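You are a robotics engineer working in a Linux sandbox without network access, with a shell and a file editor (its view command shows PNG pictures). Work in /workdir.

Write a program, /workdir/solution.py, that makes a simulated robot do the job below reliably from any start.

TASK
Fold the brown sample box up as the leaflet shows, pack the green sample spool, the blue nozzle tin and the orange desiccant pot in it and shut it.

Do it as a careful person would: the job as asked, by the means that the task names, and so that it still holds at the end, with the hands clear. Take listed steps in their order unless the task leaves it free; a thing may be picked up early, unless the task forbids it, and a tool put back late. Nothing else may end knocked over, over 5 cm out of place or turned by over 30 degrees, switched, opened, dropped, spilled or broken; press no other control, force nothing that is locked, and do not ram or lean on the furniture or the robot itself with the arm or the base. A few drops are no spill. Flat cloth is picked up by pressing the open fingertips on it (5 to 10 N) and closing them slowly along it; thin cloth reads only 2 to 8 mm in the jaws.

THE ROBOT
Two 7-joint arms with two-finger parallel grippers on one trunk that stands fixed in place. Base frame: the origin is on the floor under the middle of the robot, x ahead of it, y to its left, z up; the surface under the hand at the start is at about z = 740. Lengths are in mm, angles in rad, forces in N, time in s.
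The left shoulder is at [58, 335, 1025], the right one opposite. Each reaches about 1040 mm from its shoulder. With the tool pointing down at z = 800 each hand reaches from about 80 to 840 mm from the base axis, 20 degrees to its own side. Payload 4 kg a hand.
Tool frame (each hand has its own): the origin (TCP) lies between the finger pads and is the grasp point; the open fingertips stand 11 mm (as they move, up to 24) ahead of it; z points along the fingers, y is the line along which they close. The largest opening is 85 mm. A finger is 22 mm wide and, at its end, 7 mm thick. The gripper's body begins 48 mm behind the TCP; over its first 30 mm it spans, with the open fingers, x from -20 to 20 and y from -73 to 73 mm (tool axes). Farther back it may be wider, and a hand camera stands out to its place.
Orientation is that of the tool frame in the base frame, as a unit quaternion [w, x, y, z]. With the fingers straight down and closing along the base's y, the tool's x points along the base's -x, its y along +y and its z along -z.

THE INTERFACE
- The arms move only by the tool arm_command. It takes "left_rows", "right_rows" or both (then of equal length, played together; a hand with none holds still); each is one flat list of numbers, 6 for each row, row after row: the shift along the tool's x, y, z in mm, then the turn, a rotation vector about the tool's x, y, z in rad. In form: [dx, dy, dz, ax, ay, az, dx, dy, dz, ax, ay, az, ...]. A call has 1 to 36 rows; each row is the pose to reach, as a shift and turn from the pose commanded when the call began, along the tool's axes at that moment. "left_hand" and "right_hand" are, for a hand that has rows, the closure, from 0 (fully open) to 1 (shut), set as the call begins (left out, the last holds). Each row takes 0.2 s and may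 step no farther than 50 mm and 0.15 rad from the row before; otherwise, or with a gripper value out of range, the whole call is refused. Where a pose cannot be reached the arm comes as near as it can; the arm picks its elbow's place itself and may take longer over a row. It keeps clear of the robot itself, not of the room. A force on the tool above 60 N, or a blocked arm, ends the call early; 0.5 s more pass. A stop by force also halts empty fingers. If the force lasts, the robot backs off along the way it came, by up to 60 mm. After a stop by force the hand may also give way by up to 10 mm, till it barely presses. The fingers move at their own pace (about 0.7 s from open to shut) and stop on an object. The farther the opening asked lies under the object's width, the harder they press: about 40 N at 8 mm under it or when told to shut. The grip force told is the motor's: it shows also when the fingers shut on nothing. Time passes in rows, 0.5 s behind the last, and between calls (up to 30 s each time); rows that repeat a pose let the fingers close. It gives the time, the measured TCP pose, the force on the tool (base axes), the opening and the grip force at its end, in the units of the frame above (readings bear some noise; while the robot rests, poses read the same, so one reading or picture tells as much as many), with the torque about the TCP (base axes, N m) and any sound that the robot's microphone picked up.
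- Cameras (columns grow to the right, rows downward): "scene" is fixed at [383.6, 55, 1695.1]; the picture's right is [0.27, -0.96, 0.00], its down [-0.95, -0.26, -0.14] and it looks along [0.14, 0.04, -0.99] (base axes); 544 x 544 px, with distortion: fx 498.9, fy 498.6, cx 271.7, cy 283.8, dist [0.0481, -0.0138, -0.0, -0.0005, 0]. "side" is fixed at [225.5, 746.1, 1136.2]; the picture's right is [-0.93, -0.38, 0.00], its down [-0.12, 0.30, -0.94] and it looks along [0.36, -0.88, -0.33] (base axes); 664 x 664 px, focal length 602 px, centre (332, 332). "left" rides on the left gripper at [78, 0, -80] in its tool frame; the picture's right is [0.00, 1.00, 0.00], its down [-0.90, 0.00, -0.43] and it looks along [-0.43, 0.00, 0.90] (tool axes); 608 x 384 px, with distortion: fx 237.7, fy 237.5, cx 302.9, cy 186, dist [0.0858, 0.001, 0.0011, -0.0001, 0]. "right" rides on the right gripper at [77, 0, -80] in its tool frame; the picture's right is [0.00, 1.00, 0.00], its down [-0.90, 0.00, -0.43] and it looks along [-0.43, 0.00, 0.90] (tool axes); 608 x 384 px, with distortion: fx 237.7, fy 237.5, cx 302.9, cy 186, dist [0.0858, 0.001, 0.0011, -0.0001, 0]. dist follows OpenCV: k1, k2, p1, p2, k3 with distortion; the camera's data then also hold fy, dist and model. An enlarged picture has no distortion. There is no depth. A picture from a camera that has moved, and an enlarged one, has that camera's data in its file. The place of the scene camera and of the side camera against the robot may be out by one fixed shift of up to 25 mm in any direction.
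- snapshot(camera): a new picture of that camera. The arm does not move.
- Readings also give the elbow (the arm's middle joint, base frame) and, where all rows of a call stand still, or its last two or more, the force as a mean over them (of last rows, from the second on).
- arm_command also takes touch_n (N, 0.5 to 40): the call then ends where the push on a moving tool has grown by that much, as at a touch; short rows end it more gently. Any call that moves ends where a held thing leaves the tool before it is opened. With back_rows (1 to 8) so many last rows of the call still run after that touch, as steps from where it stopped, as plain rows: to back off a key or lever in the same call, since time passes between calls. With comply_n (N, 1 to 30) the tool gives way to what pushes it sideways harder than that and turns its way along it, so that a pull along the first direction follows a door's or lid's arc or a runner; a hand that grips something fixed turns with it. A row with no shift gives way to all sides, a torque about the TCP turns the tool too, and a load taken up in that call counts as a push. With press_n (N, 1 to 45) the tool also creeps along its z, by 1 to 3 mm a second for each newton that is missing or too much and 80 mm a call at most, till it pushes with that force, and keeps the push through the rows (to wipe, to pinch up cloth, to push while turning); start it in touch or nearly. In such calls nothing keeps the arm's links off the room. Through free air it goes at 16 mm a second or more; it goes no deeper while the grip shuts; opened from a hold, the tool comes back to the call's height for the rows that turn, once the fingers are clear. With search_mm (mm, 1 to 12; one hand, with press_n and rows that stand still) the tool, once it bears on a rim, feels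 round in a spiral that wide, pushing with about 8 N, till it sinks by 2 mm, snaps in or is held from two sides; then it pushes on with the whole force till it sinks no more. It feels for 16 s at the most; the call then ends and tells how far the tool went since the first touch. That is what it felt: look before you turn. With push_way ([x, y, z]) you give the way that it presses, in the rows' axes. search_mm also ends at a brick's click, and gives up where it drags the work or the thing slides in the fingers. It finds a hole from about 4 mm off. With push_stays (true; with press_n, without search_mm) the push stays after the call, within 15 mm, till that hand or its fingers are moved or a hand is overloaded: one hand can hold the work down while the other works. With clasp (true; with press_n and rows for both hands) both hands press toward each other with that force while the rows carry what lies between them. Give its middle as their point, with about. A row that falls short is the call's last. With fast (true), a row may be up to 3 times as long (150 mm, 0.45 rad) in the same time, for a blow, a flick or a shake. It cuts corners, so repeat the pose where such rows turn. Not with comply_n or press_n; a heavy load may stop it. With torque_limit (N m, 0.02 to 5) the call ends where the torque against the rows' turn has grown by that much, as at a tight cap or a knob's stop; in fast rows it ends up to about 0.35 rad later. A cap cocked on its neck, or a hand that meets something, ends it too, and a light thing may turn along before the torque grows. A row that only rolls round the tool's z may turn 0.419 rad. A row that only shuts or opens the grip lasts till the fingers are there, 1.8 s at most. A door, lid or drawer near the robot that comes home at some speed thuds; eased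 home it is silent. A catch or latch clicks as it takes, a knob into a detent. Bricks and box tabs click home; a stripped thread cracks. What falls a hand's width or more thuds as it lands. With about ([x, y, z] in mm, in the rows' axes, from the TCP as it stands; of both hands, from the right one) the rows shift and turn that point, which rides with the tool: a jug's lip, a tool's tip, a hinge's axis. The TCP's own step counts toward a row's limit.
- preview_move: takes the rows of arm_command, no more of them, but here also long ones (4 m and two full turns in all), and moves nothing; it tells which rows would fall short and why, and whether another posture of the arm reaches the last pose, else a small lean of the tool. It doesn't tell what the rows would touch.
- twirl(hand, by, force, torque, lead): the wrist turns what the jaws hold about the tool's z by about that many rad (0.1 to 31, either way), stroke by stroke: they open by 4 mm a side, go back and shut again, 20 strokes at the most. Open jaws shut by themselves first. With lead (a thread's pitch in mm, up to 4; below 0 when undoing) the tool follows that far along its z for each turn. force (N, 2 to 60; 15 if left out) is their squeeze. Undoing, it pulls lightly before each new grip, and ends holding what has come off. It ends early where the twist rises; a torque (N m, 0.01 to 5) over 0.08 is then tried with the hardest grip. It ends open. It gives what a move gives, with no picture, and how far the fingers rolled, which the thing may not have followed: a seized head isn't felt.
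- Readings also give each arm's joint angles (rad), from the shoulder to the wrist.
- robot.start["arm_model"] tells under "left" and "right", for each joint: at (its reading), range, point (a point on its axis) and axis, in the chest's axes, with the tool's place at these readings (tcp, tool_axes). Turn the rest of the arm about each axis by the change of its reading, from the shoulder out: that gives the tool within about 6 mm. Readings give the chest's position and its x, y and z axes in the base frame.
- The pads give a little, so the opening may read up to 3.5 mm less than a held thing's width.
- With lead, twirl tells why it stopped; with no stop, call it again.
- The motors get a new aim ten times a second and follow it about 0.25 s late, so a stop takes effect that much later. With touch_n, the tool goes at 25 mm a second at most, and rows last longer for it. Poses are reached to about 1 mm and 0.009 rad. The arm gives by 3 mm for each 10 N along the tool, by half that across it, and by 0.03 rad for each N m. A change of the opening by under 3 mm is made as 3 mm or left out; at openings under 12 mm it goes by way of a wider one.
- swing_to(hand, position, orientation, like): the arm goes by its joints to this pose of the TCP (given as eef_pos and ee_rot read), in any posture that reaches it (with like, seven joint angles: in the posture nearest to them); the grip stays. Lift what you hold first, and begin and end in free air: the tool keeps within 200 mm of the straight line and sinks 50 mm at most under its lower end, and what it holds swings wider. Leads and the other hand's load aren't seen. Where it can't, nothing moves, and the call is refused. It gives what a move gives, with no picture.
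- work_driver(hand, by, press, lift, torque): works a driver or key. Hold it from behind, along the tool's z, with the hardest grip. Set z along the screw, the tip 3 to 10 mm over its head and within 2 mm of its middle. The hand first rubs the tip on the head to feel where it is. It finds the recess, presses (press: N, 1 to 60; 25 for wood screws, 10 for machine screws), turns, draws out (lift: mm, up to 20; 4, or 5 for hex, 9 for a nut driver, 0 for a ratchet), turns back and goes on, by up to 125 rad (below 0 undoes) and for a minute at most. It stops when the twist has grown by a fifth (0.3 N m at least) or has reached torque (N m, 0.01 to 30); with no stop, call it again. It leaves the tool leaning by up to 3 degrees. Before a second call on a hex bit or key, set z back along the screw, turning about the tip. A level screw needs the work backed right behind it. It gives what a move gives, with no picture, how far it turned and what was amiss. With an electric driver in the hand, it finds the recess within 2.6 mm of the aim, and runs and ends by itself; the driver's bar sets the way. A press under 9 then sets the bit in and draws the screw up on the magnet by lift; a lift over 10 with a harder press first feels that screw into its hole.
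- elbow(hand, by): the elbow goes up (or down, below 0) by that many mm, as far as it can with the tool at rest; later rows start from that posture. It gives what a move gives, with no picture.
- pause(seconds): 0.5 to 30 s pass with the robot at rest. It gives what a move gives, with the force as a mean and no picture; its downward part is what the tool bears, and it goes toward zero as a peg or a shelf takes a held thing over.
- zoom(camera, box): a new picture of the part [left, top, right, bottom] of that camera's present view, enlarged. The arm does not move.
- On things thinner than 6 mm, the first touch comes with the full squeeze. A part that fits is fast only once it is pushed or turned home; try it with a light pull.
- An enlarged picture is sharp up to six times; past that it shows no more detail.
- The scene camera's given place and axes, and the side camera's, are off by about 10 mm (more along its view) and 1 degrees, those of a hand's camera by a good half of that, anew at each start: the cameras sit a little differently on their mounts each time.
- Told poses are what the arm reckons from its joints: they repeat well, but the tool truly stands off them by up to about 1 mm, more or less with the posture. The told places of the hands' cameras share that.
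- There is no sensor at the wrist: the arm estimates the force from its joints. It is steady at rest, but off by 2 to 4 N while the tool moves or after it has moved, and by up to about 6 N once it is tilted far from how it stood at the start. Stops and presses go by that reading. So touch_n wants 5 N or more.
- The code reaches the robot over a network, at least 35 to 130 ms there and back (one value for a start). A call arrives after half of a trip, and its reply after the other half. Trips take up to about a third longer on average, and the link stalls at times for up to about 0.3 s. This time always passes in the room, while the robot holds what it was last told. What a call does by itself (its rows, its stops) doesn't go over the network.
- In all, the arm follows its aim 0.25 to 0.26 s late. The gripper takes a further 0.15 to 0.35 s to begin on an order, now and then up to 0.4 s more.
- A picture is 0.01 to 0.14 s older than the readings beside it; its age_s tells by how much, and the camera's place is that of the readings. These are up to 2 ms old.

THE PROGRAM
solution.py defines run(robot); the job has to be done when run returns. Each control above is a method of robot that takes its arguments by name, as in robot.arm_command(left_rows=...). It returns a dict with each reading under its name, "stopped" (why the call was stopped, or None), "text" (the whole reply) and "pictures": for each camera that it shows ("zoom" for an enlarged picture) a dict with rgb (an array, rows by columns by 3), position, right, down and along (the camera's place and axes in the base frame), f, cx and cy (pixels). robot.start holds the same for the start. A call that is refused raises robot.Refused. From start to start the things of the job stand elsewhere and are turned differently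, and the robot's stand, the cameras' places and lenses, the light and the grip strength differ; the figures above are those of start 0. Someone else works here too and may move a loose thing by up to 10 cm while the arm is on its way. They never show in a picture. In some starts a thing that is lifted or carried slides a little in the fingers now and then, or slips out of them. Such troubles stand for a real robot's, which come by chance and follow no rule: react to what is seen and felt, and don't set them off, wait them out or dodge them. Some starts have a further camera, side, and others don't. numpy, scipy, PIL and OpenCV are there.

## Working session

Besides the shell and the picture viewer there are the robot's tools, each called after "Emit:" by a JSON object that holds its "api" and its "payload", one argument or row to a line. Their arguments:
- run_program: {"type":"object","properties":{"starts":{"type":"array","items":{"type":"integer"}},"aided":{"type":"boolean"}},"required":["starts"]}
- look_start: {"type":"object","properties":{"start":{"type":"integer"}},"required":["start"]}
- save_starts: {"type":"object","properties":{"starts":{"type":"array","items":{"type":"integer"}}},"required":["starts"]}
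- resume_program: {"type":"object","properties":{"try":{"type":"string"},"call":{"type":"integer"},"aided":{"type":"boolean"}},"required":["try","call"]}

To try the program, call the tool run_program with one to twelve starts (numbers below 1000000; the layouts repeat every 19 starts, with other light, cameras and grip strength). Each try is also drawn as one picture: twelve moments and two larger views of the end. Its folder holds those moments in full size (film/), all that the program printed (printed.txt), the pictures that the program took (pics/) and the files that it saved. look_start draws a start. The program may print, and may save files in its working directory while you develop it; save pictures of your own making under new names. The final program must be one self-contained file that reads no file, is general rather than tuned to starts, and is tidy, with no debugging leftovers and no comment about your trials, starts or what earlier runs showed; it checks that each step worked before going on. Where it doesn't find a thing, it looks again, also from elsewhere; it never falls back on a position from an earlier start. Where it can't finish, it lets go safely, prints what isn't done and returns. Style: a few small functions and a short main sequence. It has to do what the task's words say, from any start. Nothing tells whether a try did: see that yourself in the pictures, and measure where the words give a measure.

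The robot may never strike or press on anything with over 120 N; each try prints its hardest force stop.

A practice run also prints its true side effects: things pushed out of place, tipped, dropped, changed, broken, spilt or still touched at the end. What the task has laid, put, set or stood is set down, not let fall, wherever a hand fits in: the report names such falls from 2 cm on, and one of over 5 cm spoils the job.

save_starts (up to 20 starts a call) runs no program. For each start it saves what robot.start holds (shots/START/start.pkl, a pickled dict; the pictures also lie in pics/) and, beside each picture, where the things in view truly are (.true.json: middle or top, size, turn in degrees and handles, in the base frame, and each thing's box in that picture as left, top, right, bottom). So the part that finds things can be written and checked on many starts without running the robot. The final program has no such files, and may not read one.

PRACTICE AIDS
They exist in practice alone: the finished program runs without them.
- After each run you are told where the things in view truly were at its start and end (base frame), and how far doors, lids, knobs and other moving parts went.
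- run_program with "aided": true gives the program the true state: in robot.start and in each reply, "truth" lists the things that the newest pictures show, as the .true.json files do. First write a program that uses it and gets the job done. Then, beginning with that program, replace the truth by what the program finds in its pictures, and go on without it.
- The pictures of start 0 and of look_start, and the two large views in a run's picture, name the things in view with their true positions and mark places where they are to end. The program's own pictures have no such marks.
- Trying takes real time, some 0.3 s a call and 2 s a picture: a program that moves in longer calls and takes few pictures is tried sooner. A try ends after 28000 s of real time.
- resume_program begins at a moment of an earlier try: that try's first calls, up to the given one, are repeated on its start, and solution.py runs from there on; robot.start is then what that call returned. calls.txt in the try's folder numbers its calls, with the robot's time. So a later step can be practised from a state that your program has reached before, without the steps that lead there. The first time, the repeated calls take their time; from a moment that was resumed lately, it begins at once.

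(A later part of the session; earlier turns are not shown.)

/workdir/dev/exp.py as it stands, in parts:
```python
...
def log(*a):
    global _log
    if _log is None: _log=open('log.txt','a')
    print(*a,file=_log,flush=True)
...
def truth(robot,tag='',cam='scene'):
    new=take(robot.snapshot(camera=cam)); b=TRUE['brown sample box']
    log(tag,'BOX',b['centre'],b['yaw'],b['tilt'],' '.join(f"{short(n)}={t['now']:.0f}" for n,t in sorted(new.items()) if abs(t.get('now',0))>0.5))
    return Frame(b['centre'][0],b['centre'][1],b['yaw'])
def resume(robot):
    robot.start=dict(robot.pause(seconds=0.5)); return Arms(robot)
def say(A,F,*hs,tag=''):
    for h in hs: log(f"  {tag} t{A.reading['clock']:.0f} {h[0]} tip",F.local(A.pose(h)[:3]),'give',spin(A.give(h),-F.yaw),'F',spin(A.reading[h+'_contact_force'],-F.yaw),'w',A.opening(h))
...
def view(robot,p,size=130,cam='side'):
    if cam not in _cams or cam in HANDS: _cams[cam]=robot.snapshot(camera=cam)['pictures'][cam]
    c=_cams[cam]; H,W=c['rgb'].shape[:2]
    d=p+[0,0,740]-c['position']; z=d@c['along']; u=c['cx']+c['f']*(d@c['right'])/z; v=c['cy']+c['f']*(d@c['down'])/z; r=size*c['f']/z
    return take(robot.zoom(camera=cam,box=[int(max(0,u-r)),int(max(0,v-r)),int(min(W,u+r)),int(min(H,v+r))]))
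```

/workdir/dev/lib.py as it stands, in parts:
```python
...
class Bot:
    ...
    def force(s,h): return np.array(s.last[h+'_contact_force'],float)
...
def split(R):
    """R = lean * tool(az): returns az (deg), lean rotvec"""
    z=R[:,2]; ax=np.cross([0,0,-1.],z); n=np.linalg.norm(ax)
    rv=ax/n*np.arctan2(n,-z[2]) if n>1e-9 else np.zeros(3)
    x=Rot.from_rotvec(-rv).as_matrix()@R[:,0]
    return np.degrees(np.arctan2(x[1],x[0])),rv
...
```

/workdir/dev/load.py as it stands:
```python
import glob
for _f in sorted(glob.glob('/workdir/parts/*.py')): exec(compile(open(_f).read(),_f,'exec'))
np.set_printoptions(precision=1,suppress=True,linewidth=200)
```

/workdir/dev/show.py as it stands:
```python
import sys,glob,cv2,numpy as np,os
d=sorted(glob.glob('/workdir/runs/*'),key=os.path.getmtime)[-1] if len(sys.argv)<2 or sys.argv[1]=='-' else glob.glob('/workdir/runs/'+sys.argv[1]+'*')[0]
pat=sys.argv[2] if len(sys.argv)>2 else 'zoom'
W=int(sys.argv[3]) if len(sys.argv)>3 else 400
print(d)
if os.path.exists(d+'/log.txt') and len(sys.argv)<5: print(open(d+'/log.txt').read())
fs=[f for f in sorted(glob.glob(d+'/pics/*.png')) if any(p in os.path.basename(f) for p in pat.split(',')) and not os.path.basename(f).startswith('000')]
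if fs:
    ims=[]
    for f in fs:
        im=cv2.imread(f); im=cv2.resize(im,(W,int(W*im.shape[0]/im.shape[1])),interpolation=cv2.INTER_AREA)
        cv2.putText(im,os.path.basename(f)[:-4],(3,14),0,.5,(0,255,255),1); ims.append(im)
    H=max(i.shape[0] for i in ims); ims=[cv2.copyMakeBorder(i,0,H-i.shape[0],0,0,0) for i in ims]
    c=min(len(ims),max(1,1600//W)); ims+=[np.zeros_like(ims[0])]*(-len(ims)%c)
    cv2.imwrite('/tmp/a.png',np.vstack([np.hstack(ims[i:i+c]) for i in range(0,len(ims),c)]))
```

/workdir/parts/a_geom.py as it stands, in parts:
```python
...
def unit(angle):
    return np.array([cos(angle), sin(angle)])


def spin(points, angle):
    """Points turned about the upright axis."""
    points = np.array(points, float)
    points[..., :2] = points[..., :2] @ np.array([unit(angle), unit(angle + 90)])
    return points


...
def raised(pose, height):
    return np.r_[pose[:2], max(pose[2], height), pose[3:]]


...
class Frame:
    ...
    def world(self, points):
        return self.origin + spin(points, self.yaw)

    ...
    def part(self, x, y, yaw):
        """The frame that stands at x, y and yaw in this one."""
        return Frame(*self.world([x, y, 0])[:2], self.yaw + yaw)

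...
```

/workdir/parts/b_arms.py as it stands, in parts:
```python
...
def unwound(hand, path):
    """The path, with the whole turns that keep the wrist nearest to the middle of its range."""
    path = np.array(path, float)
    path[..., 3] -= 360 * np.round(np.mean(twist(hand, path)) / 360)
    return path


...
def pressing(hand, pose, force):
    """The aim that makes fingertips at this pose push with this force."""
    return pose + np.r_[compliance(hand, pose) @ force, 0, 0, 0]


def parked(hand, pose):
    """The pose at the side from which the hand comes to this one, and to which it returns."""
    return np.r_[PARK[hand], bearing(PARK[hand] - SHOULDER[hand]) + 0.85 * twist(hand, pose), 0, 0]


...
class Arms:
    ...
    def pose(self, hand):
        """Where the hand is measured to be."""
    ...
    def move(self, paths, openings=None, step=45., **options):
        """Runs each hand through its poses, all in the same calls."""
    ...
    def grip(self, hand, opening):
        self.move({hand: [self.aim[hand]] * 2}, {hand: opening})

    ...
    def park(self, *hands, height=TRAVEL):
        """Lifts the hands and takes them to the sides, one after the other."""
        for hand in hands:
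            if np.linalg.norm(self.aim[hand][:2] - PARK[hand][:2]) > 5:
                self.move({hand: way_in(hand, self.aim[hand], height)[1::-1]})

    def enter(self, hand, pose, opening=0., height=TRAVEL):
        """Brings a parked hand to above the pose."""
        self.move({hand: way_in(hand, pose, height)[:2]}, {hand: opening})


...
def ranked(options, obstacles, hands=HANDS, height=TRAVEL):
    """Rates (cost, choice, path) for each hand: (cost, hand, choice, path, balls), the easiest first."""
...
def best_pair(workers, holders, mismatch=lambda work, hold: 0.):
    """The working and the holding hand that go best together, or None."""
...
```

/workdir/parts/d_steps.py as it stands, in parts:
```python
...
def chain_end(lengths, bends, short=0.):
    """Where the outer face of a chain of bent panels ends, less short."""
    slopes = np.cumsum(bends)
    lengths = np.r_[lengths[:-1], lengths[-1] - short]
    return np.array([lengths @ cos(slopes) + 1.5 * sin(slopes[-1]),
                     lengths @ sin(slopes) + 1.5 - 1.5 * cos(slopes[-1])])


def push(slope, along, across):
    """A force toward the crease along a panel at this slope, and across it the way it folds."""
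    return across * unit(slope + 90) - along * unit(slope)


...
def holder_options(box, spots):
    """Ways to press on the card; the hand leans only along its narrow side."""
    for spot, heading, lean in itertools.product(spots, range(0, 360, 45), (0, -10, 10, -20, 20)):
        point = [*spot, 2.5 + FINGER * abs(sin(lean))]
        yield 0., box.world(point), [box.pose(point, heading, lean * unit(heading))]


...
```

Emit:
{"api": "resume_program", "payload": {
  "try": "012_start10",
  "call": 57,
  "aided": true
}}

```text
start 10: the program ran to its end; ended at 162 s after 26 calls; force stops 0; side effects: none; picture: runs/028_start10/film.png
truly, at the start (base frame, mm): brown sample box middle [417.0, 4.0, 741.0], turned -88.0 degrees; green sample spool middle [490.0, 235.0, 752.0], turned 70.0 degrees; brown sample box inside top [419.0, 4.0, 743.0], turned -88.0 degrees; blue nozzle tin middle [339.0, -200.0, 750.0], turned 106.0 degrees; orange desiccant pot middle [449.0, -205.0, 754.0], turned -25.0 degrees; brown sample box left back ear middle [502.0, 119.0, 741.0], turned to 0.0 degrees (shut 90.0, open 0.0); brown sample box left lid wing middle [590.0, 112.0, 741.0], turned to 0.0 degrees (shut 90.0, open 0.0); brown sample box left side middle [413.0, 116.0, 741.0], turned to 0.0 degrees (shut 90.0, open 0.0); brown sample box right back ear middle [510.0, -105.0, 741.0], turned to 0.0 degrees (shut 90.0, open 0.0); brown sample box back wall middle [507.0, 7.0, 741.0], turned to -0.0 degrees (shut 90.0, open 0.0); brown sample box lid middle [591.0, 10.0, 741.0], turned to -0.0 degrees (shut 90.0, open 0.0); brown sample box right side middle [421.0, -108.0, 741.0], turned to 0.0 degrees (shut 90.0, open 0.0); brown sample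 box right lid wing middle [597.0, -92.0, 741.0], turned to 0.0 degrees (shut 90.0, open 0.0); brown sample box lid flap middle [671.0, 13.0, 741.0], turned to 0.0 degrees (shut 90.0, open 0.0); brown sample box right front ear middle [329.0, -111.0, 741.0], turned to -0.0 degrees (shut 90.0, open 0.0); brown sample box left front ear middle [322.0, 113.0, 741.0], turned to -0.0 degrees (shut 90.0, open 0.0)
truly, at the end (base frame, mm): brown sample box middle [417.0, 3.0, 742.0], turned -88.0 degrees; green sample spool middle [490.0, 235.0, 752.0], turned 70.0 degrees; brown sample box inside top [419.0, 3.0, 743.0], turned -88.0 degrees; blue nozzle tin middle [339.0, -200.0, 750.0], turned 106.0 degrees; orange desiccant pot middle [449.0, -205.0, 754.0], turned -25.0 degrees; yellow cloth middle [512.0, 529.0, 758.0], its own corners [[441.0, 600.0, 743.0], [511.0, 522.0, 743.0], [637.0, 484.0, 743.0], [444.0, 516.0, 743.0]], 25% lying open; planet carrier middle [569.0, -546.0, 758.0], turned -81.0 degrees; brown sample box left side middle [414.0, 99.0, 762.0], turned to 77.1 degrees (shut 90.0, open 0.0); brown sample box right side middle [420.0, -93.0, 762.0], turned to 77.0 degrees (shut 90.0, open 0.0); ring gear middle [529.0, -672.0, 754.0], turned -108.0 degrees; brown sample box left front ear middle [346.0, 72.0, 767.0], turned to 84.0 degrees (shut 90.0, open 0.0); brown sample box right front ear middle [351.0, -70.0, 767.0], turned to 84.0 degrees (shut 90.0, open 0.0); brown sample box left back ear middle [482.0, 79.0, 767.0], turned to 84.8 degrees (shut 90.0, open 0.0); brown sample box right back ear middle [487.0, -68.0, 767.0], turned to 84.8 degrees (shut 90.0, open 0.0); brown sample box left lid wing middle [590.0, 111.0, 742.0], turned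 to 0.0 degrees (shut 90.0, open 0.0); brown sample box inner wall middle [315.0, 0.0, 799.0], turned to 7.1 degrees (shut 90.0, open 0.0)
truly, parts that move: brown sample box left back ear turns from 90 (shut) to 0 (open) degrees: 0 at the start, 0 to 84.9 on the way, 84.8 at the end; brown sample box left lid wing turns from 90 (shut) to 0 (open) degrees: 0 at the start, 0 to 0 on the way, 0 at the end; brown sample box left side turns from 90 (shut) to 0 (open) degrees: 0 at the start, 0 to 77.4 on the way, 77.1 at the end; brown sample box right back ear turns from 90 (shut) to 0 (open) degrees: 0 at the start, 0 to 84.9 on the way, 84.8 at the end; brown sample box back wall turns from 90 (shut) to 0 (open) degrees: -0 at the start, -0 to 0.3 on the way, 0.3 at the end; brown sample box lid turns from 90 (shut) to 0 (open) degrees: -0 at the start, -0.2 to -0 on the way, -0.2 at the end; brown sample box right side turns from 90 (shut) to 0 (open) degrees: 0 at the start, 0 to 77.4 on the way, 77 at the end; brown sample box right lid wing turns from 90 (shut) to 0 (open) degrees: 0 at the start, 0 to 0 on the way, 0 at the end
```

```bash
cd /workdir && python dev/show.py - zoom 500
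```

```text
/workdir/runs/028_start10
 BOX [419.0, 4.0, 741.0] -88.0 0 LBE=85 LFE=84 LS=77 RBE=85 RFE=84 RS=77
[(np.float64(3.72206552615783), 'left', (0, 0, (0, 0))), (np.float64(9.594472015020768), 'right', array([469. ,   5.7,   6.3]))]
lifted BOX [419.0, 5.0, 741.0] -88.0 0 iw=5 LBE=85 LFE=84 LS=77 RBE=85 RFE=84 RS=77 top=22
   t145 l tip [  0.6 -59.7  66.1] give [-0.1 -0.1  1.5] F [ 0.9 -1.4  3.7] w 0.0
up BOX [419.0, 5.0, 741.0] -88.0 0 fw=87 iw=12 LBE=85 LFE=92 LS=77 RBE=85 RFE=92 RS=77 top=38
held BOX [419.0, 5.0, 741.0] -88.0 0 fw=87 iw=12 LBE=85 LFE=91 LS=77 RBE=85 RFE=92 RS=77 top=38
off BOX [419.0, 5.0, 741.0] -88.0 0 fw=49 iw=7 LBE=85 LFE=84 LS=77 RBE=85 RFE=84 RS=77 top=24
parked BOX [417.0, 3.0, 742.0] -88.0 0 iw=7 LBE=85 LFE=84 LS=77 RBE=85 RFE=84 RS=77
```

View /tmp/a.png

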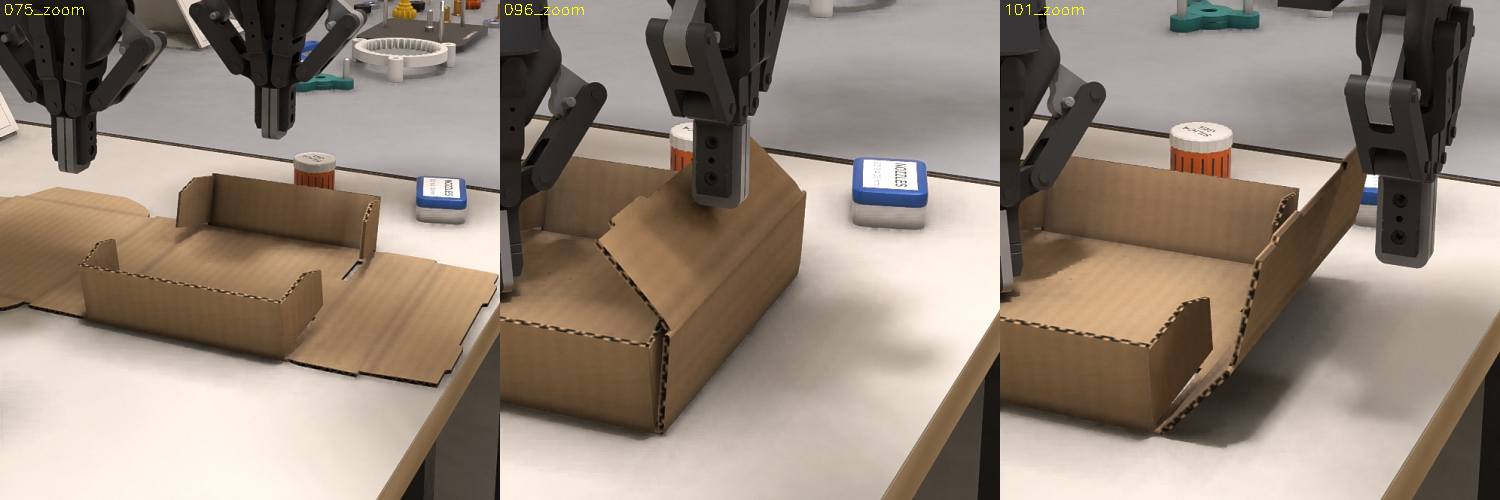

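```bash
cd /workdir && tail -4 runs/028_start10/calls.txt
```

```text
80 153.5 s zoom
81 157.5 s arm_command
82 161.5 s arm_command
83 161.6 s snapshot
```

```bash
cd /workdir
cat > solution.py <<'EOF'
import sys; sys.path.insert(0,'/workdir/dev')
from exp import *
Ls=[41.1,6.8,38.1]
def drawback(w): return 57*(cos(5.9)-np.sqrt(1-(w/114-sin(5.9))**2))
def run(robot):
    A=resume(robot); F=truth(robot)
    obs=np.array([[490,235,12,30],[339,-200,10,35],[449,-205,14,20.]])
    C=F.part(0,-69,-90); W=42
    def jaw(hand,heading,out,up,w,force=(0,0)):
        p=C.pose([out+w/2+3.5,0,up-drawback(w)],heading)
        return p if hand is None else pressing(hand,unwound(hand,p),spin([force[0],0,force[1]],C.yaw))
    workers=ranked([(0,hd,[jaw(None,hd,o,u,W) for o,u in ((60,60),(-30,50),(-25,20))]) for hd in (90,-90)],obs)
    holders=ranked(holder_options(F,[(x,52) for x in (-30,0,30)]),obs)
    (_,h,hd,_,_),(_,g,_,sp,_)=best_pair(workers,holders); sp=sp[0]; log(h,hd,g,sp)
    hold=lambda a=0: pressing(g,sp,spin([a,0,-20],C.yaw))
    A.enter(g,sp); A.move({g:[raised(sp,12),sp,hold()]})
    A.enter(h,jaw(h,hd,60,60,W),W,110)
    def place(b):
        s=sum(b); o,u=chain_end(Ls,b,9)
        return o+3.5*np.clip((180-s)/15,-1,1),u
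    def go(shapes,w=W,along=0,across=4):
        A.move({h:[jaw(h,hd,*place(b),w,push(sum(b),along,across)) for b in shapes]})
        say(A,F,h); truth(robot,str(shapes[-1])); view(robot,F.world([0,-69,30]),100)
    A.move({h:[jaw(h,hd,55,62,W)]})
    go([(49,24,7),(70,34,11),(90,38,12)])
    go([(92,48,16),(92,55,20)],along=-2)
    go([(92,65,30)],along=-3,across=5)
    go([(92,75,45)],along=-3,across=5)
    go([(92,83,57)],along=-2,across=5)
    go([(90,88,68)],along=0,across=5)
    o,u=place((90,88,68))
    # shut with the outer pad on the front wall
    for w in (24,16,8):
        A.move({h:[unwound(h,C.pose([1.5-max(w,10)/2,0,u-2],hd))]*4},{h:w}); say(A,F,h); log(A.reading['text'][-300:]); truth(robot,f'w{w}'); view(robot,F.world([0,-69,30]),100)
    A.grip(h,40); truth(robot,'open'); view(robot,F.world([0,-69,30]),100)
    A.move({g:[sp]}); A.park(h,g,height=110); truth(robot,'parked')
EOF
```

```text
(no output)
```

Emit:
{"api": "resume_program", "payload": {
  "try": "028_start10",
  "call": 83,
  "aided": true
}}

```text
start 10: the program ran to its end; ended at 209 s after 43 calls; force stops 0; side effects: none; picture: runs/029_start10/film.png
truly, at the start (base frame, mm): brown sample box middle [417.0, 4.0, 741.0], turned -88.0 degrees; green sample spool middle [490.0, 235.0, 752.0], turned 70.0 degrees; brown sample box inside top [419.0, 4.0, 743.0], turned -88.0 degrees; blue nozzle tin middle [339.0, -200.0, 750.0], turned 106.0 degrees; orange desiccant pot middle [449.0, -205.0, 754.0], turned -25.0 degrees; brown sample box left back ear middle [502.0, 119.0, 741.0], turned to 0.0 degrees (shut 90.0, open 0.0); brown sample box left lid wing middle [590.0, 112.0, 741.0], turned to 0.0 degrees (shut 90.0, open 0.0); brown sample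 box left side middle [413.0, 116.0, 741.0], turned to 0.0 degrees (shut 90.0, open 0.0); brown sample box right back ear middle [510.0, -105.0, 741.0], turned to 0.0 degrees (shut 90.0, open 0.0); brown sample box back wall middle [507.0, 7.0, 741.0], turned to -0.0 degrees (shut 90.0, open 0.0); brown sample box lid middle [591.0, 10.0, 741.0], turned to -0.0 degrees (shut 90.0, open 0.0); brown sample box right side middle [421.0, -108.0, 741.0], turned to 0.0 degrees (shut 90.0, open 0.0); brown sample box right lid wing middle [597.0, -92.0, 741.0], turned to 0.0 degrees (shut 90.0, open 0.0); brown sample box lid flap middle [671.0, 13.0, 741.0], turned to 0.0 degrees (shut 90.0, open 0.0); brown sample box right front ear middle [329.0, -111.0, 741.0], turned to -0.0 degrees (shut 90.0, open 0.0); brown sample box left front ear middle [322.0, 113.0, 741.0], turned to -0.0 degrees (shut 90.0, open 0.0)
truly, at the end (base frame, mm): brown sample box middle [438.0, 3.0, 741.0], turned -87.0 degrees; green sample spool middle [490.0, 235.0, 752.0], turned 70.0 degrees; brown sample box inside top [439.0, 3.0, 743.0], turned -87.0 degrees; blue nozzle tin middle [339.0, -200.0, 750.0], turned 106.0 degrees; orange desiccant pot middle [449.0, -205.0, 754.0], turned -25.0 degrees; yellow cloth middle [512.0, 529.0, 758.0], its own corners [[441.0, 600.0, 743.0], [511.0, 522.0, 743.0], [637.0, 484.0, 743.0], [444.0, 516.0, 743.0]], 25% lying open; planet carrier middle [569.0, -546.0, 758.0], turned -81.0 degrees; brown sample box left side middle [433.0, 98.0, 762.0], turned to 79.2 degrees (shut 90.0, open 0.0); ring gear middle [529.0, -672.0, 754.0], turned -108.0 degrees; brown sample box right side middle [442.0, -92.0, 762.0], turned to 79.3 degrees (shut 90.0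, open 0.0); brown sample box right front ear middle [373.0, -70.0, 766.0], turned to 84.1 degrees (shut 90.0, open 0.0); brown sample box left front ear middle [366.0, 70.0, 766.0], turned to 84.1 degrees (shut 90.0, open 0.0); brown sample box left back ear middle [502.0, 79.0, 766.0], turned to 84.7 degrees (shut 90.0, open 0.0); brown sample box right back ear middle [509.0, -66.0, 766.0], turned to 84.7 degrees (shut 90.0, open 0.0); brown sample box inner wall middle [347.0, -1.0, 800.0], turned to 25.6 degrees (shut 90.0, open 0.0); brown sample box wall top middle [343.0, -1.0, 777.0], turned to 27.6 degrees (shut 90.0, open 0.0)
truly, parts that move: brown sample box left back ear turns from 90 (shut) to 0 (open) degrees: 0 at the start, 0 to 84.9 on the way, 84.7 at the end; brown sample box left lid wing turns from 90 (shut) to 0 (open) degrees: 0 at the start, 0 to 0 on the way, 0 at the end; brown sample box left side turns from 90 (shut) to 0 (open) degrees: 0 at the start, 0 to 79.4 on the way, 79.2 at the end; brown sample box right back ear turns from 90 (shut) to 0 (open) degrees: 0 at the start, 0 to 84.9 on the way, 84.7 at the end; brown sample box back wall turns from 90 (shut) to 0 (open) degrees: -0 at the start, -0 to 0.3 on the way, 0 at the end; brown sample box lid turns from 90 (shut) to 0 (open) degrees: -0 at the start, -0.2 to -0 on the way, -0 at the end; brown sample box right side turns from 90 (shut) to 0 (open) degrees: 0 at the start, 0 to 79.5 on the way, 79.3 at the end; brown sample box right lid wing turns from 90 (shut) to 0 (open) degrees: 0 at the start, 0 to 0 on the way, 0 at the end
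```

```bash
cd /workdir && python dev/show.py - zoom 400
```

```text
/workdir/runs/029_start10
 BOX [417.0, 3.0, 742.0] -88.0 0 iw=7 LBE=85 LFE=84 LS=77 RBE=85 RFE=84 RS=77
right -90 left [467.9  34.8   6.3  47.   13.6  14.6]
   t182 r tip [  0.8 -70.2  65.8] give [ 0.5 -0.2  1. ] F [-0.9 -2.2  2.4] w 41.5
(90, 38, 12) BOX [417.0, 3.0, 741.0] -88.0 0 fw=92 iw=10 LBE=85 LFE=98 LS=77 RBE=85 RFE=98 RS=77 top=34
   t183 r tip [ -0.5 -57.8  56.1] give [-0.9  1.8  5. ] F [ 0.2 -1.   7.4] w 44.5
(92, 55, 20) BOX [417.0, 3.0, 741.0] -88.0 0 fw=93 iw=20 LBE=85 LFE=100 LS=77 RBE=85 RFE=100 RS=77 top=39
   t185 r tip [ -0.8 -51.1  44.3] give [-1.5  2.9  5.4] F [-0.6  1.8  8.1] w 47.3
(92, 65, 30) BOX [417.0, 3.0, 741.0] -88.0 0 fw=89 iw=36 LBE=85 LFE=95 LS=78 RBE=85 RFE=95 RS=78 top=41
   t187 r tip [ -0.9 -54.8  29.2] give [-1.8  2.6  4.2] F [-2.6  0.2  6.8] w 49.0
(92, 75, 45) BOX [417.0, 3.0, 741.0] -88.0 0 fw=85 iw=49 LBE=85 LFE=90 LS=79 RBE=85 RFE=90 RS=79 top=44
   t188 r tip [ -1.2 -63.1  21.3] give [-2.   2.3  4.8] F [-0.5  1.7  5. ] w 50.7
(92, 83, 57) BOX [417.0, 3.0, 741.0] -88.0 0 fw=75 iw=51 LBE=85 LFE=86 LS=79 RBE=85 RFE=86 RS=79 top=48
   t189 r tip [ -0.9 -71.5  18.3] give [-1.4  2.2  4.9] F [-2.2  1.5  6.3] w 51.3
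(90, 88, 68) BOX [417.0, 3.0, 741.0] -88.0 0 fw=64 iw=51 LBE=85 LFE=84 LS=79 RBE=85 RFE=84 RS=79 top=52
   t191 r tip [ -0.9 -57.2  18.5] give [-0.9  1.3  3.6] F [-1.4  0.   5. ] w 50.7
ght_gripper_force: 1.5
right_joint angles: [0.717, 0.695, -0.178, 1.852, 0.215, 0.6, 0.574]
right_elbow: [266.1, -157.1, 1348.8]
right joints allow a turn about the tool's z of: [4.887, -3.316]
chest position: [-0.2, 0.1, 1024.8]
chest axes: [[1.0, 0.0, 0.0004], [0.0, 1.0, 0.0], [-0.0004, 0.0, 1.0]]
w24 BOX [417.0, 3.0, 741.0] -88.0 0 fw=82 iw=46 LBE=85 LFE=94 LS=79 RBE=85 RFE=92 RS=79 top=49
   t192 r tip [ -0.9 -60.3  18.8] give [-0.9  2.2  3.9] F [0.9 3.2 5.5] w 51.3
t_gripper_force: 1.7
right_joint angles: [0.724, 0.691, -0.176, 1.862, 0.215, 0.593, 0.567]
right_elbow: [263.9, -157.1, 1350.2]
right joints allow a turn about the tool's z of: [4.887, -3.316]
chest position: [-0.2, 0.1, 1024.8]
chest axes: [[1.0, 0.0, 0.0004], [0.0, 1.0, 0.0], [-0.0004, 0.0, 1.0]]
w16 BOX [417.0, 3.0, 741.0] -88.0 0 fw=78 iw=47 LBE=85 LFE=87 LS=79 RBE=85 RFE=87 RS=80 top=50
   t194 r tip [ -0.8 -64.   18.3] give [-0.8  1.5  3.4] F [-0.5  3.4  6.7] w 51.3
ht_gripper_force: 1.5
right_joint angles: [0.73, 0.688, -0.176, 1.869, 0.215, 0.588, 0.562]
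right_elbow: [262.0, -157.0, 1350.9]
right joints allow a turn about the tool's z of: [4.887, -3.316]
chest position: [-0.2, 0.1, 1024.8]
chest axes: [[1.0, 0.0, 0.0004], [0.0, 1.0, 0.0], [-0.0004, 0.0, 1.0]]
w8 BOX [417.0, 3.0, 741.0] -88.0 0 fw=74 iw=47 LBE=85 LFE=86 LS=79 RBE=85 RFE=86 RS=79 top=51
open BOX [417.0, 3.0, 741.0] -88.0 0 fw=76 iw=46 LBE=85 LFE=86 LS=79 RBE=85 RFE=86 RS=79 top=51
parked BOX [438.0, 3.0, 741.0] -87.0 0 iw=26 LBE=85 LFE=84 LS=79 RBE=85 RFE=84 RS=79 top=28
```

View /tmp/a.png

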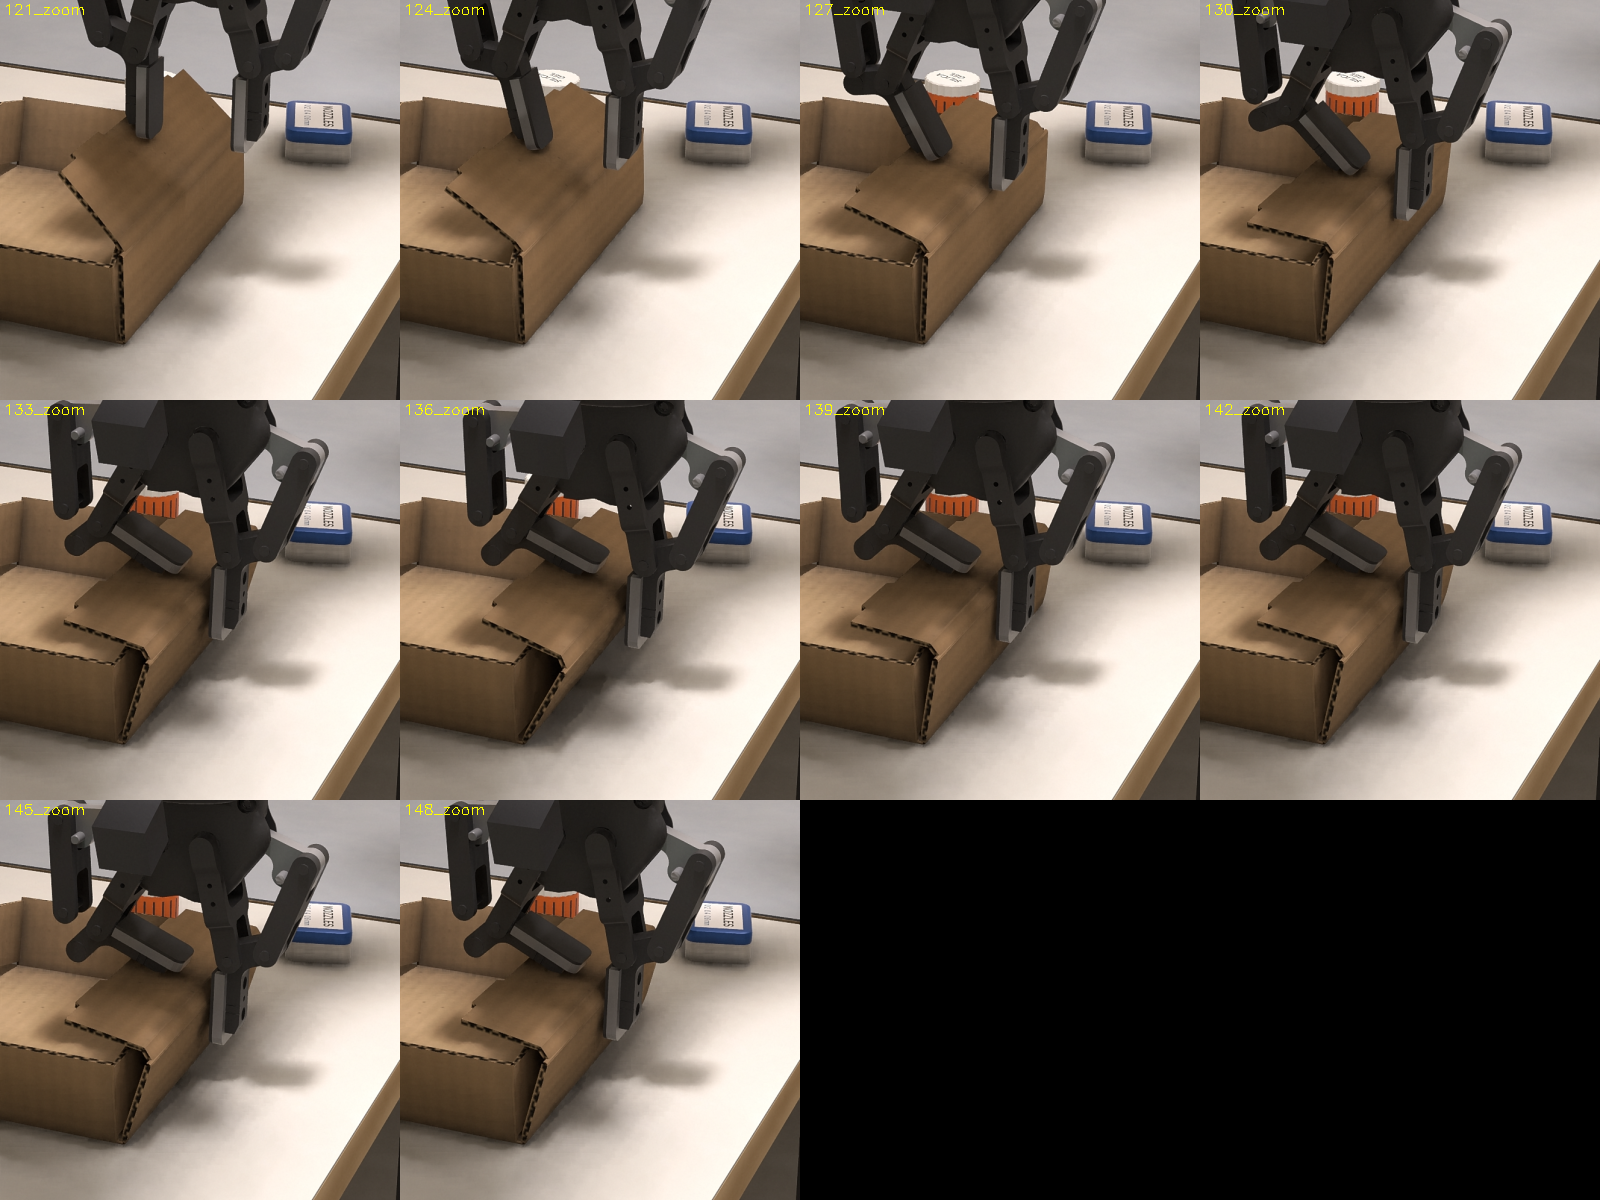

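```bash
cd /workdir && cat > solution.py <<'EOF'
import sys; sys.path.insert(0,'/workdir/dev')
from exp import *
Ls=[41.1,6.8,38.1]
def drawback(w): return 57*(cos(5.9)-np.sqrt(1-(w/114-sin(5.9))**2))
def run(robot):
    A=resume(robot); F=truth(robot)
    obs=np.array([[490,235,12,30],[339,-200,10,35],[449,-205,14,20.]])
    C=F.part(0,-69,-90); W=42
    def jaw(hand,heading,out,up,w,lean,force=(0,0)):
        o,u=np.array([out,up])+w/2*unit(-lean)-drawback(w)*unit(90-lean)
        p=C.pose([o,0,u],heading,(lean,0))
        return p if hand is None else pressing(hand,unwound(hand,p),spin([force[0],0,force[1]],C.yaw))
    workers=ranked([(0,hd,[jaw(None,hd,o,u,W,l) for o,u,l in ((55,65,25),(-30,50,10),(-25,20,0))]) for hd in (90,-90)],obs)
    holders=ranked(holder_options(F,[(x,52) for x in (-30,0,30)]),obs)
    (_,h,hd,_,_),(_,g,_,sp,_)=best_pair(workers,holders); sp=sp[0]; log(h,hd,g,sp)
    hold=lambda a=0: pressing(g,sp,spin([a,0,-20],C.yaw))
    A.enter(g,sp); A.move({g:[raised(sp,12),sp,hold()]})
    A.enter(h,jaw(h,hd,55,65,W,25),W,110)
    def go(steps,w=W):
        path=[]
        for b,lean,f in steps:
            s=sum(b); p=chain_end(Ls,b,8)+7*np.clip((180-lean-s)/15,0,1)*unit(-lean)
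            path.append(jaw(h,hd,*p,w,lean,f))
        A.move({h:path+path[-1:]},{h:w})
        say(A,F,h); truth(robot,str(steps[-1])); view(robot,F.world([0,-69,30]),100)
    A.move({h:[jaw(h,hd,55,65,W,25)]})
    go([((49,24,7),25,(-2,0)),((70,34,11),25,(-2,-1)),((88,35,10),25,(-2,-3))])
    go([((88,39,20),25,(-1,-5))])
    go([((88,41,36),18,(0,-6))])
    go([((88,45,50),10,(0,-6))])
    go([((88,52,62),5,(0,-6))],36)
    go([((90,60,75),0,(0,-5))],29)
    go([((90,72,82),0,(0,-3))],20)
    for w in (12,4,0):
        A.move({h:[unwound(h,C.pose([1.5-max(w,10)/2,0,13],hd))]*4},{h:w}); say(A,F,h); log([l for l in A.reading['text'].split('\n') if 'sound' in l or 'click' in l],A.reading[h+'_gripper_force']); truth(robot,f'w{w}'); view(robot,F.world([0,-69,30]),100)
    A.grip(h,30); truth(robot,'open'); view(robot,F.world([0,-69,30]),100)
    A.park(h,height=110); A.move({g:[sp]}); A.park(g,height=110); truth(robot,'parked'); log(list(A.reading))
EOF
```

```text
(no output)
```

Emit:
{"api": "resume_program", "payload": {
  "try": "028_start10",
  "call": 83,
  "aided": true
}}

```text
start 10: the program crashed; ended at 200 s after 42 calls; force stops 0; side effects: kit box is still touched; picture: runs/030_start10/film.png
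truly, at the start (base frame, mm): brown sample box middle [417.0, 4.0, 741.0], turned -88.0 degrees; green sample spool middle [490.0, 235.0, 752.0], turned 70.0 degrees; brown sample box inside top [419.0, 4.0, 743.0], turned -88.0 degrees; blue nozzle tin middle [339.0, -200.0, 750.0], turned 106.0 degrees; orange desiccant pot middle [449.0, -205.0, 754.0], turned -25.0 degrees; brown sample box left back ear middle [502.0, 119.0, 741.0], turned to 0.0 degrees (shut 90.0, open 0.0); brown sample box left lid wing middle [590.0, 112.0, 741.0], turned to 0.0 degrees (shut 90.0, open 0.0); brown sample box left side middle [413.0, 116.0, 741.0], turned to 0.0 degrees (shut 90.0, open 0.0); brown sample box right back ear middle [510.0, -105.0, 741.0], turned to 0.0 degrees (shut 90.0, open 0.0); brown sample box back wall middle [507.0, 7.0, 741.0], turned to -0.0 degrees (shut 90.0, open 0.0); brown sample box lid middle [591.0, 10.0, 741.0], turned to -0.0 degrees (shut 90.0, open 0.0); brown sample box right side middle [421.0, -108.0, 741.0], turned to 0.0 degrees (shut 90.0, open 0.0); brown sample box right lid wing middle [597.0, -92.0, 741.0], turned to 0.0 degrees (shut 90.0, open 0.0); brown sample box lid flap middle [671.0, 13.0, 741.0], turned to 0.0 degrees (shut 90.0, open 0.0); brown sample box right front ear middle [329.0, -111.0, 741.0], turned to -0.0 degrees (shut 90.0, open 0.0); brown sample box left front ear middle [322.0, 113.0, 741.0], turned to -0.0 degrees (shut 90.0, open 0.0)
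truly, at the end (base frame, mm): brown sample box middle [417.0, 3.0, 741.0], turned -88.0 degrees; green sample spool middle [490.0, 235.0, 752.0], turned 70.0 degrees; brown sample box inside top [419.0, 3.0, 743.0], turned -88.0 degrees; blue nozzle tin middle [339.0, -200.0, 750.0], turned 106.0 degrees; orange desiccant pot middle [449.0, -205.0, 754.0], turned -25.0 degrees; brown sample box left back ear middle [482.0, 78.0, 766.0], turned to 84.8 degrees (shut 90.0, open 0.0); brown sample box back wall middle [507.0, 6.0, 742.0], turned to 0.3 degrees (shut 90.0, open 0.0); brown sample box inner wall middle [340.0, 1.0, 791.0], turned to 67.9 degrees (shut 90.0, open 0.0); brown sample box wall top middle [322.0, 0.0, 778.0], turned to 29.8 degrees (shut 90.0, open 0.0); brown sample box left side middle [414.0, 99.0, 762.0], turned to 79.2 degrees (shut 90.0, open 0.0); brown sample box front wall middle [335.0, 1.0, 758.0], turned to 52.5 degrees (shut 90.0, open 0.0); brown sample box right back ear middle [487.0, -67.0, 766.0], turned to 84.8 degrees (shut 90.0, open 0.0); brown sample box left front ear middle [346.0, 71.0, 766.0], turned to 84.1 degrees (shut 90.0, open 0.0); brown sample box lid middle [591.0, 9.0, 742.0], turned to -0.3 degrees (shut 90.0, open 0.0); brown sample box right side middle [420.0, -92.0, 762.0], turned to 79.3 degrees (shut 90.0, open 0.0); brown sample box left lid wing middle [590.0, 111.0, 742.0], turned to 0.0 degrees (shut 90.0, open 0.0)
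truly, parts that move: brown sample box left back ear turns from 90 (shut) to 0 (open) degrees: 0 at the start, 0 to 84.8 on the way, 84.8 at the end; brown sample box left lid wing turns from 90 (shut) to 0 (open) degrees: 0 at the start, 0 to 0 on the way, 0 at the end; brown sample box left side turns from 90 (shut) to 0 (open) degrees: 0 at the start, 0 to 87.3 on the way, 79.2 at the end; brown sample box right back ear turns from 90 (shut) to 0 (open) degrees: 0 at the start, 0 to 84.8 on the way, 84.8 at the end; brown sample box back wall turns from 90 (shut) to 0 (open) degrees: -0 at the start, -0 to 0.3 on the way, 0.3 at the end; brown sample box lid turns from 90 (shut) to 0 (open) degrees: -0 at the start, -0.3 to -0 on the way, -0.3 at the end; brown sample box right side turns from 90 (shut) to 0 (open) degrees: 0 at the start, 0 to 87.3 on the way, 79.3 at the end; brown sample box right lid wing turns from 90 (shut) to 0 (open) degrees: 0 at the start, 0 to 0 on the way, 0 at the end
Traceback (most recent call last):
  File "solution.py", line 37, in run
    A.park(h,height=110); A.move({g:[sp]}); A.park(g,height=110); truth(robot,'parked'); log(list(A.reading))
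    ~~~~~~^^^^^^^^^^^^^^
  File "/workdir/parts/b_arms.py", line 136, in park
    self.move({hand: way_in(hand, self.aim[hand], height)[1::-1]})
    ~~~~~~~~~^^^^^^^^^^^^^^^^^^^^^^^^^^^^^^^^^^^^^^^^^^^^^^^^^^^^^
  File "/workdir/parts/b_arms.py", line 123, in move
    raise Trouble(self.reading['stopped'] or 'a pose is out of reach')
load.Trouble: a pose is out of reach
```

```bash
cd /workdir && python dev/show.py - zoom 400
```

```text
/workdir/runs/030_start10
 BOX [417.0, 3.0, 742.0] -88.0 0 iw=7 LBE=85 LFE=84 LS=77 RBE=85 RFE=84 RS=77
right -90 left [467.9  34.8   4.4   2.   10.    0.3]
   t181 r tip [ -0.  -71.1  57.9] give [-0.3 -0.2  1.2] F [-0.2 -3.   3.1] w 42.2
((88, 35, 10), 25, (-2, -3)) BOX [417.0, 3.0, 741.0] -88.0 0 fw=87 iw=11 LBE=85 LFE=91 LS=77 RBE=85 RFE=91 RS=77 top=34
   t183 r tip [  0.2 -64.   53.6] give [-0.4 -0.7  2.1] F [-2.  -2.2  4.1] w 42.2
((88, 39, 20), 25, (-1, -5)) BOX [417.0, 3.0, 741.0] -88.0 0 fw=92 iw=12 LBE=85 LFE=99 LS=77 RBE=85 RS=77 top=38
   t184 r tip [  0.7 -57.3  50.7] give [-0.2  0.2  4.5] F [-1.4 -2.3  9.6] w 43.2
((88, 41, 36), 18, (0, -6)) BOX [417.0, 3.0, 741.0] -88.0 0 fw=93 iw=23 LBE=85 LFE=100 LS=77 RBE=85 RS=77 top=39
   t185 r tip [  0.5 -55.3  44.7] give [-0.4  1.4  5.6] F [-0.6  0.4 10.4] w 43.9
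((88, 45, 50), 10, (0, -6)) BOX [417.0, 3.0, 741.0] -88.0 0 fw=92 iw=47 LBE=85 LFE=99 LS=78 RBE=85 RS=78 top=35
   t187 r tip [  0.5 -52.3  38.5] give [-0.4  3.1  7.2] F [-1.   1.2 13.3] w 38.8
((88, 52, 62), 5, (0, -6)) BOX [417.0, 3.0, 741.0] -88.0 0 fw=90 iw=73 LBE=85 LFE=94 LS=79 RBE=85 RS=79 top=29
   t189 r tip [  0.3 -53.5  33.9] give [-0.4  2.5 11.2] F [ 3.3  0.1 22.5] w 35.7
((90, 60, 75), 0, (0, -5)) BOX [417.0, 3.0, 741.0] -88.0 0 fw=91 iw=94 LBE=85 LFE=93 LS=80 RBE=85 RS=80 top=24
   t191 r tip [  0.2 -56.4  31.4] give [-0.2  2.  14.6] F [ 3.9 -2.1 28.5] w 28.6
((90, 72, 82), 0, (0, -3)) BOX [417.0, 3.0, 741.0] -88.0 0 fw=91 iw=101 LBE=85 LFE=92 LS=82 RBE=85 RS=82 top=29
   t192 r tip [  0.  -60.6  28.8] give [ 0.   3.9 15.8] F [ 5.6  0.7 30.6] w 20.4
[] 18.3
w12 BOX [417.0, 3.0, 741.0] -88.0 0 fw=89 iw=107 LBE=85 LFE=90 LS=84 RBE=85 RS=84 top=37
   t194 r tip [  0.1 -62.6  25.2] give [ 0.1  2.9 12.2] F [ 2.9 -0.5 24.3] w 16.0
[] 17.4
w4 BOX [417.0, 3.0, 741.0] -88.0 0 fw=89 iw=113 LBE=85 LFE=90 LS=86 RBE=85 RS=86 top=46
   t196 r tip [ -0.5 -65.5  18.9] give [-0.5  0.   5.9] F [ 1.5 -1.2 12.7] w 9.2
[] 19.2
w0 BOX [417.0, 3.0, 741.0] -88.0 0 fw=91 iw=121 LBE=85 LFE=90 LS=87 RBE=85 RS=87 top=58
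open BOX [417.0, 3.0, 741.0] -88.0 0 fw=88 iw=106 LBE=85 LFE=89 LS=87 RBE=85 RS=87 top=47
```

View /tmp/a.png

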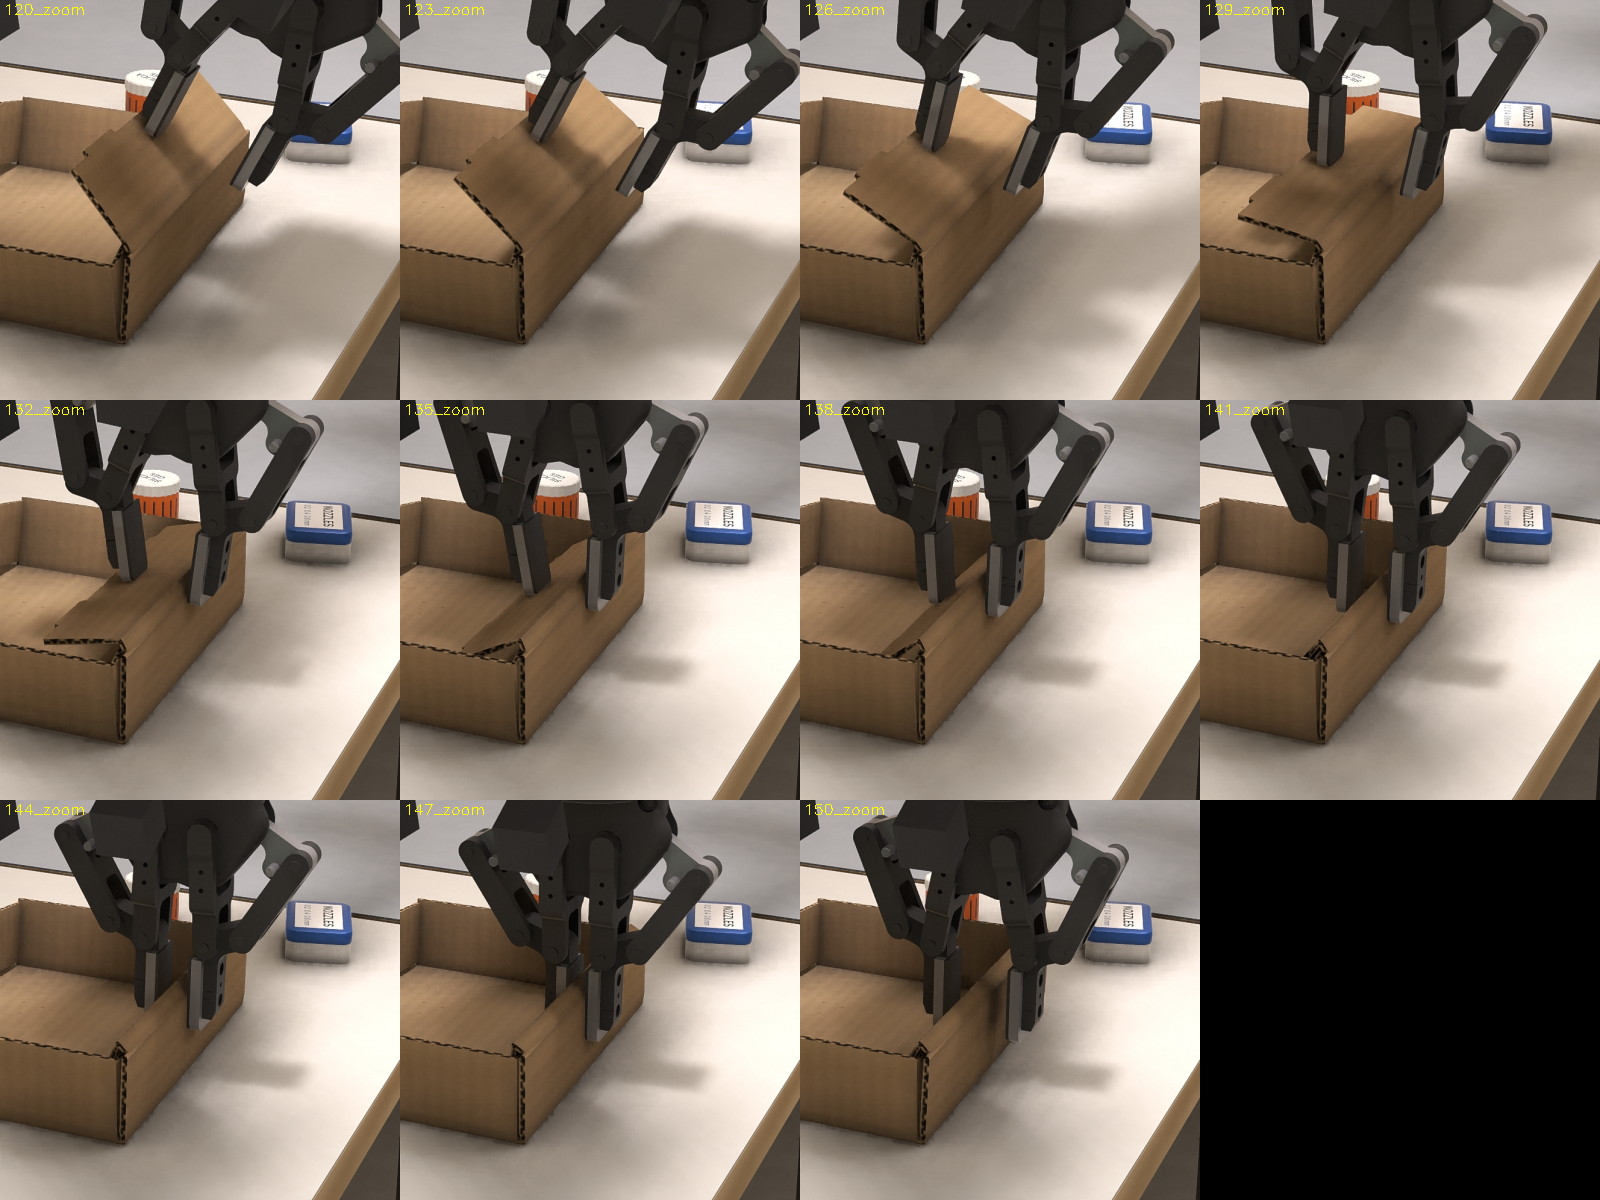

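```bash
cd /workdir && tail -5 runs/030_start10/calls.txt; python - <<'EOF'
import re
s=open('solution.py').read()
a=s.index("    for w in (12,4,0):")
s=s[:a]+'''    def pinch(w,z,dn):
        A.move({h:[pressing(h,unwound(h,C.pose([1.5-max(w,10)/2,0,z],hd)),[0,0,-dn])]*4},{h:w}); say(A,F,h); log([l for l in A.reading['text'].split('\\n') if 'ound' in l or 'click' in l],A.reading[h+'_gripper_force']); truth(robot,f'w{w}'); view(robot,F.world([0,-69,30]),100)
    pinch(12,24,30); pinch(4,20,30); pinch(0,15,30); pinch(0,10,30); pinch(0,6,30)
    log(A.reading['text'])
    pinch(0,8,0)
    A.grip(h,22); truth(robot,'open'); view(robot,F.world([0,-69,30]),100)
    try: A.park(h,height=110)
    except Trouble: log(A.reading['text']); return
    A.move({g:[sp]}); A.park(g,height=110); truth(robot,'parked'); log(list(A.reading))
'''
s=s.replace("say(A,F,h); truth(robot,str(steps[-1])); view(robot,F.world([0,-69,30]),100)","")
open('solution.py','w').write(s)
EOF
```

```text
121 196.4 s zoom
122 198.7 s arm_command
123 198.8 s snapshot
124 198.9 s zoom
125 200.2 s arm_command
```

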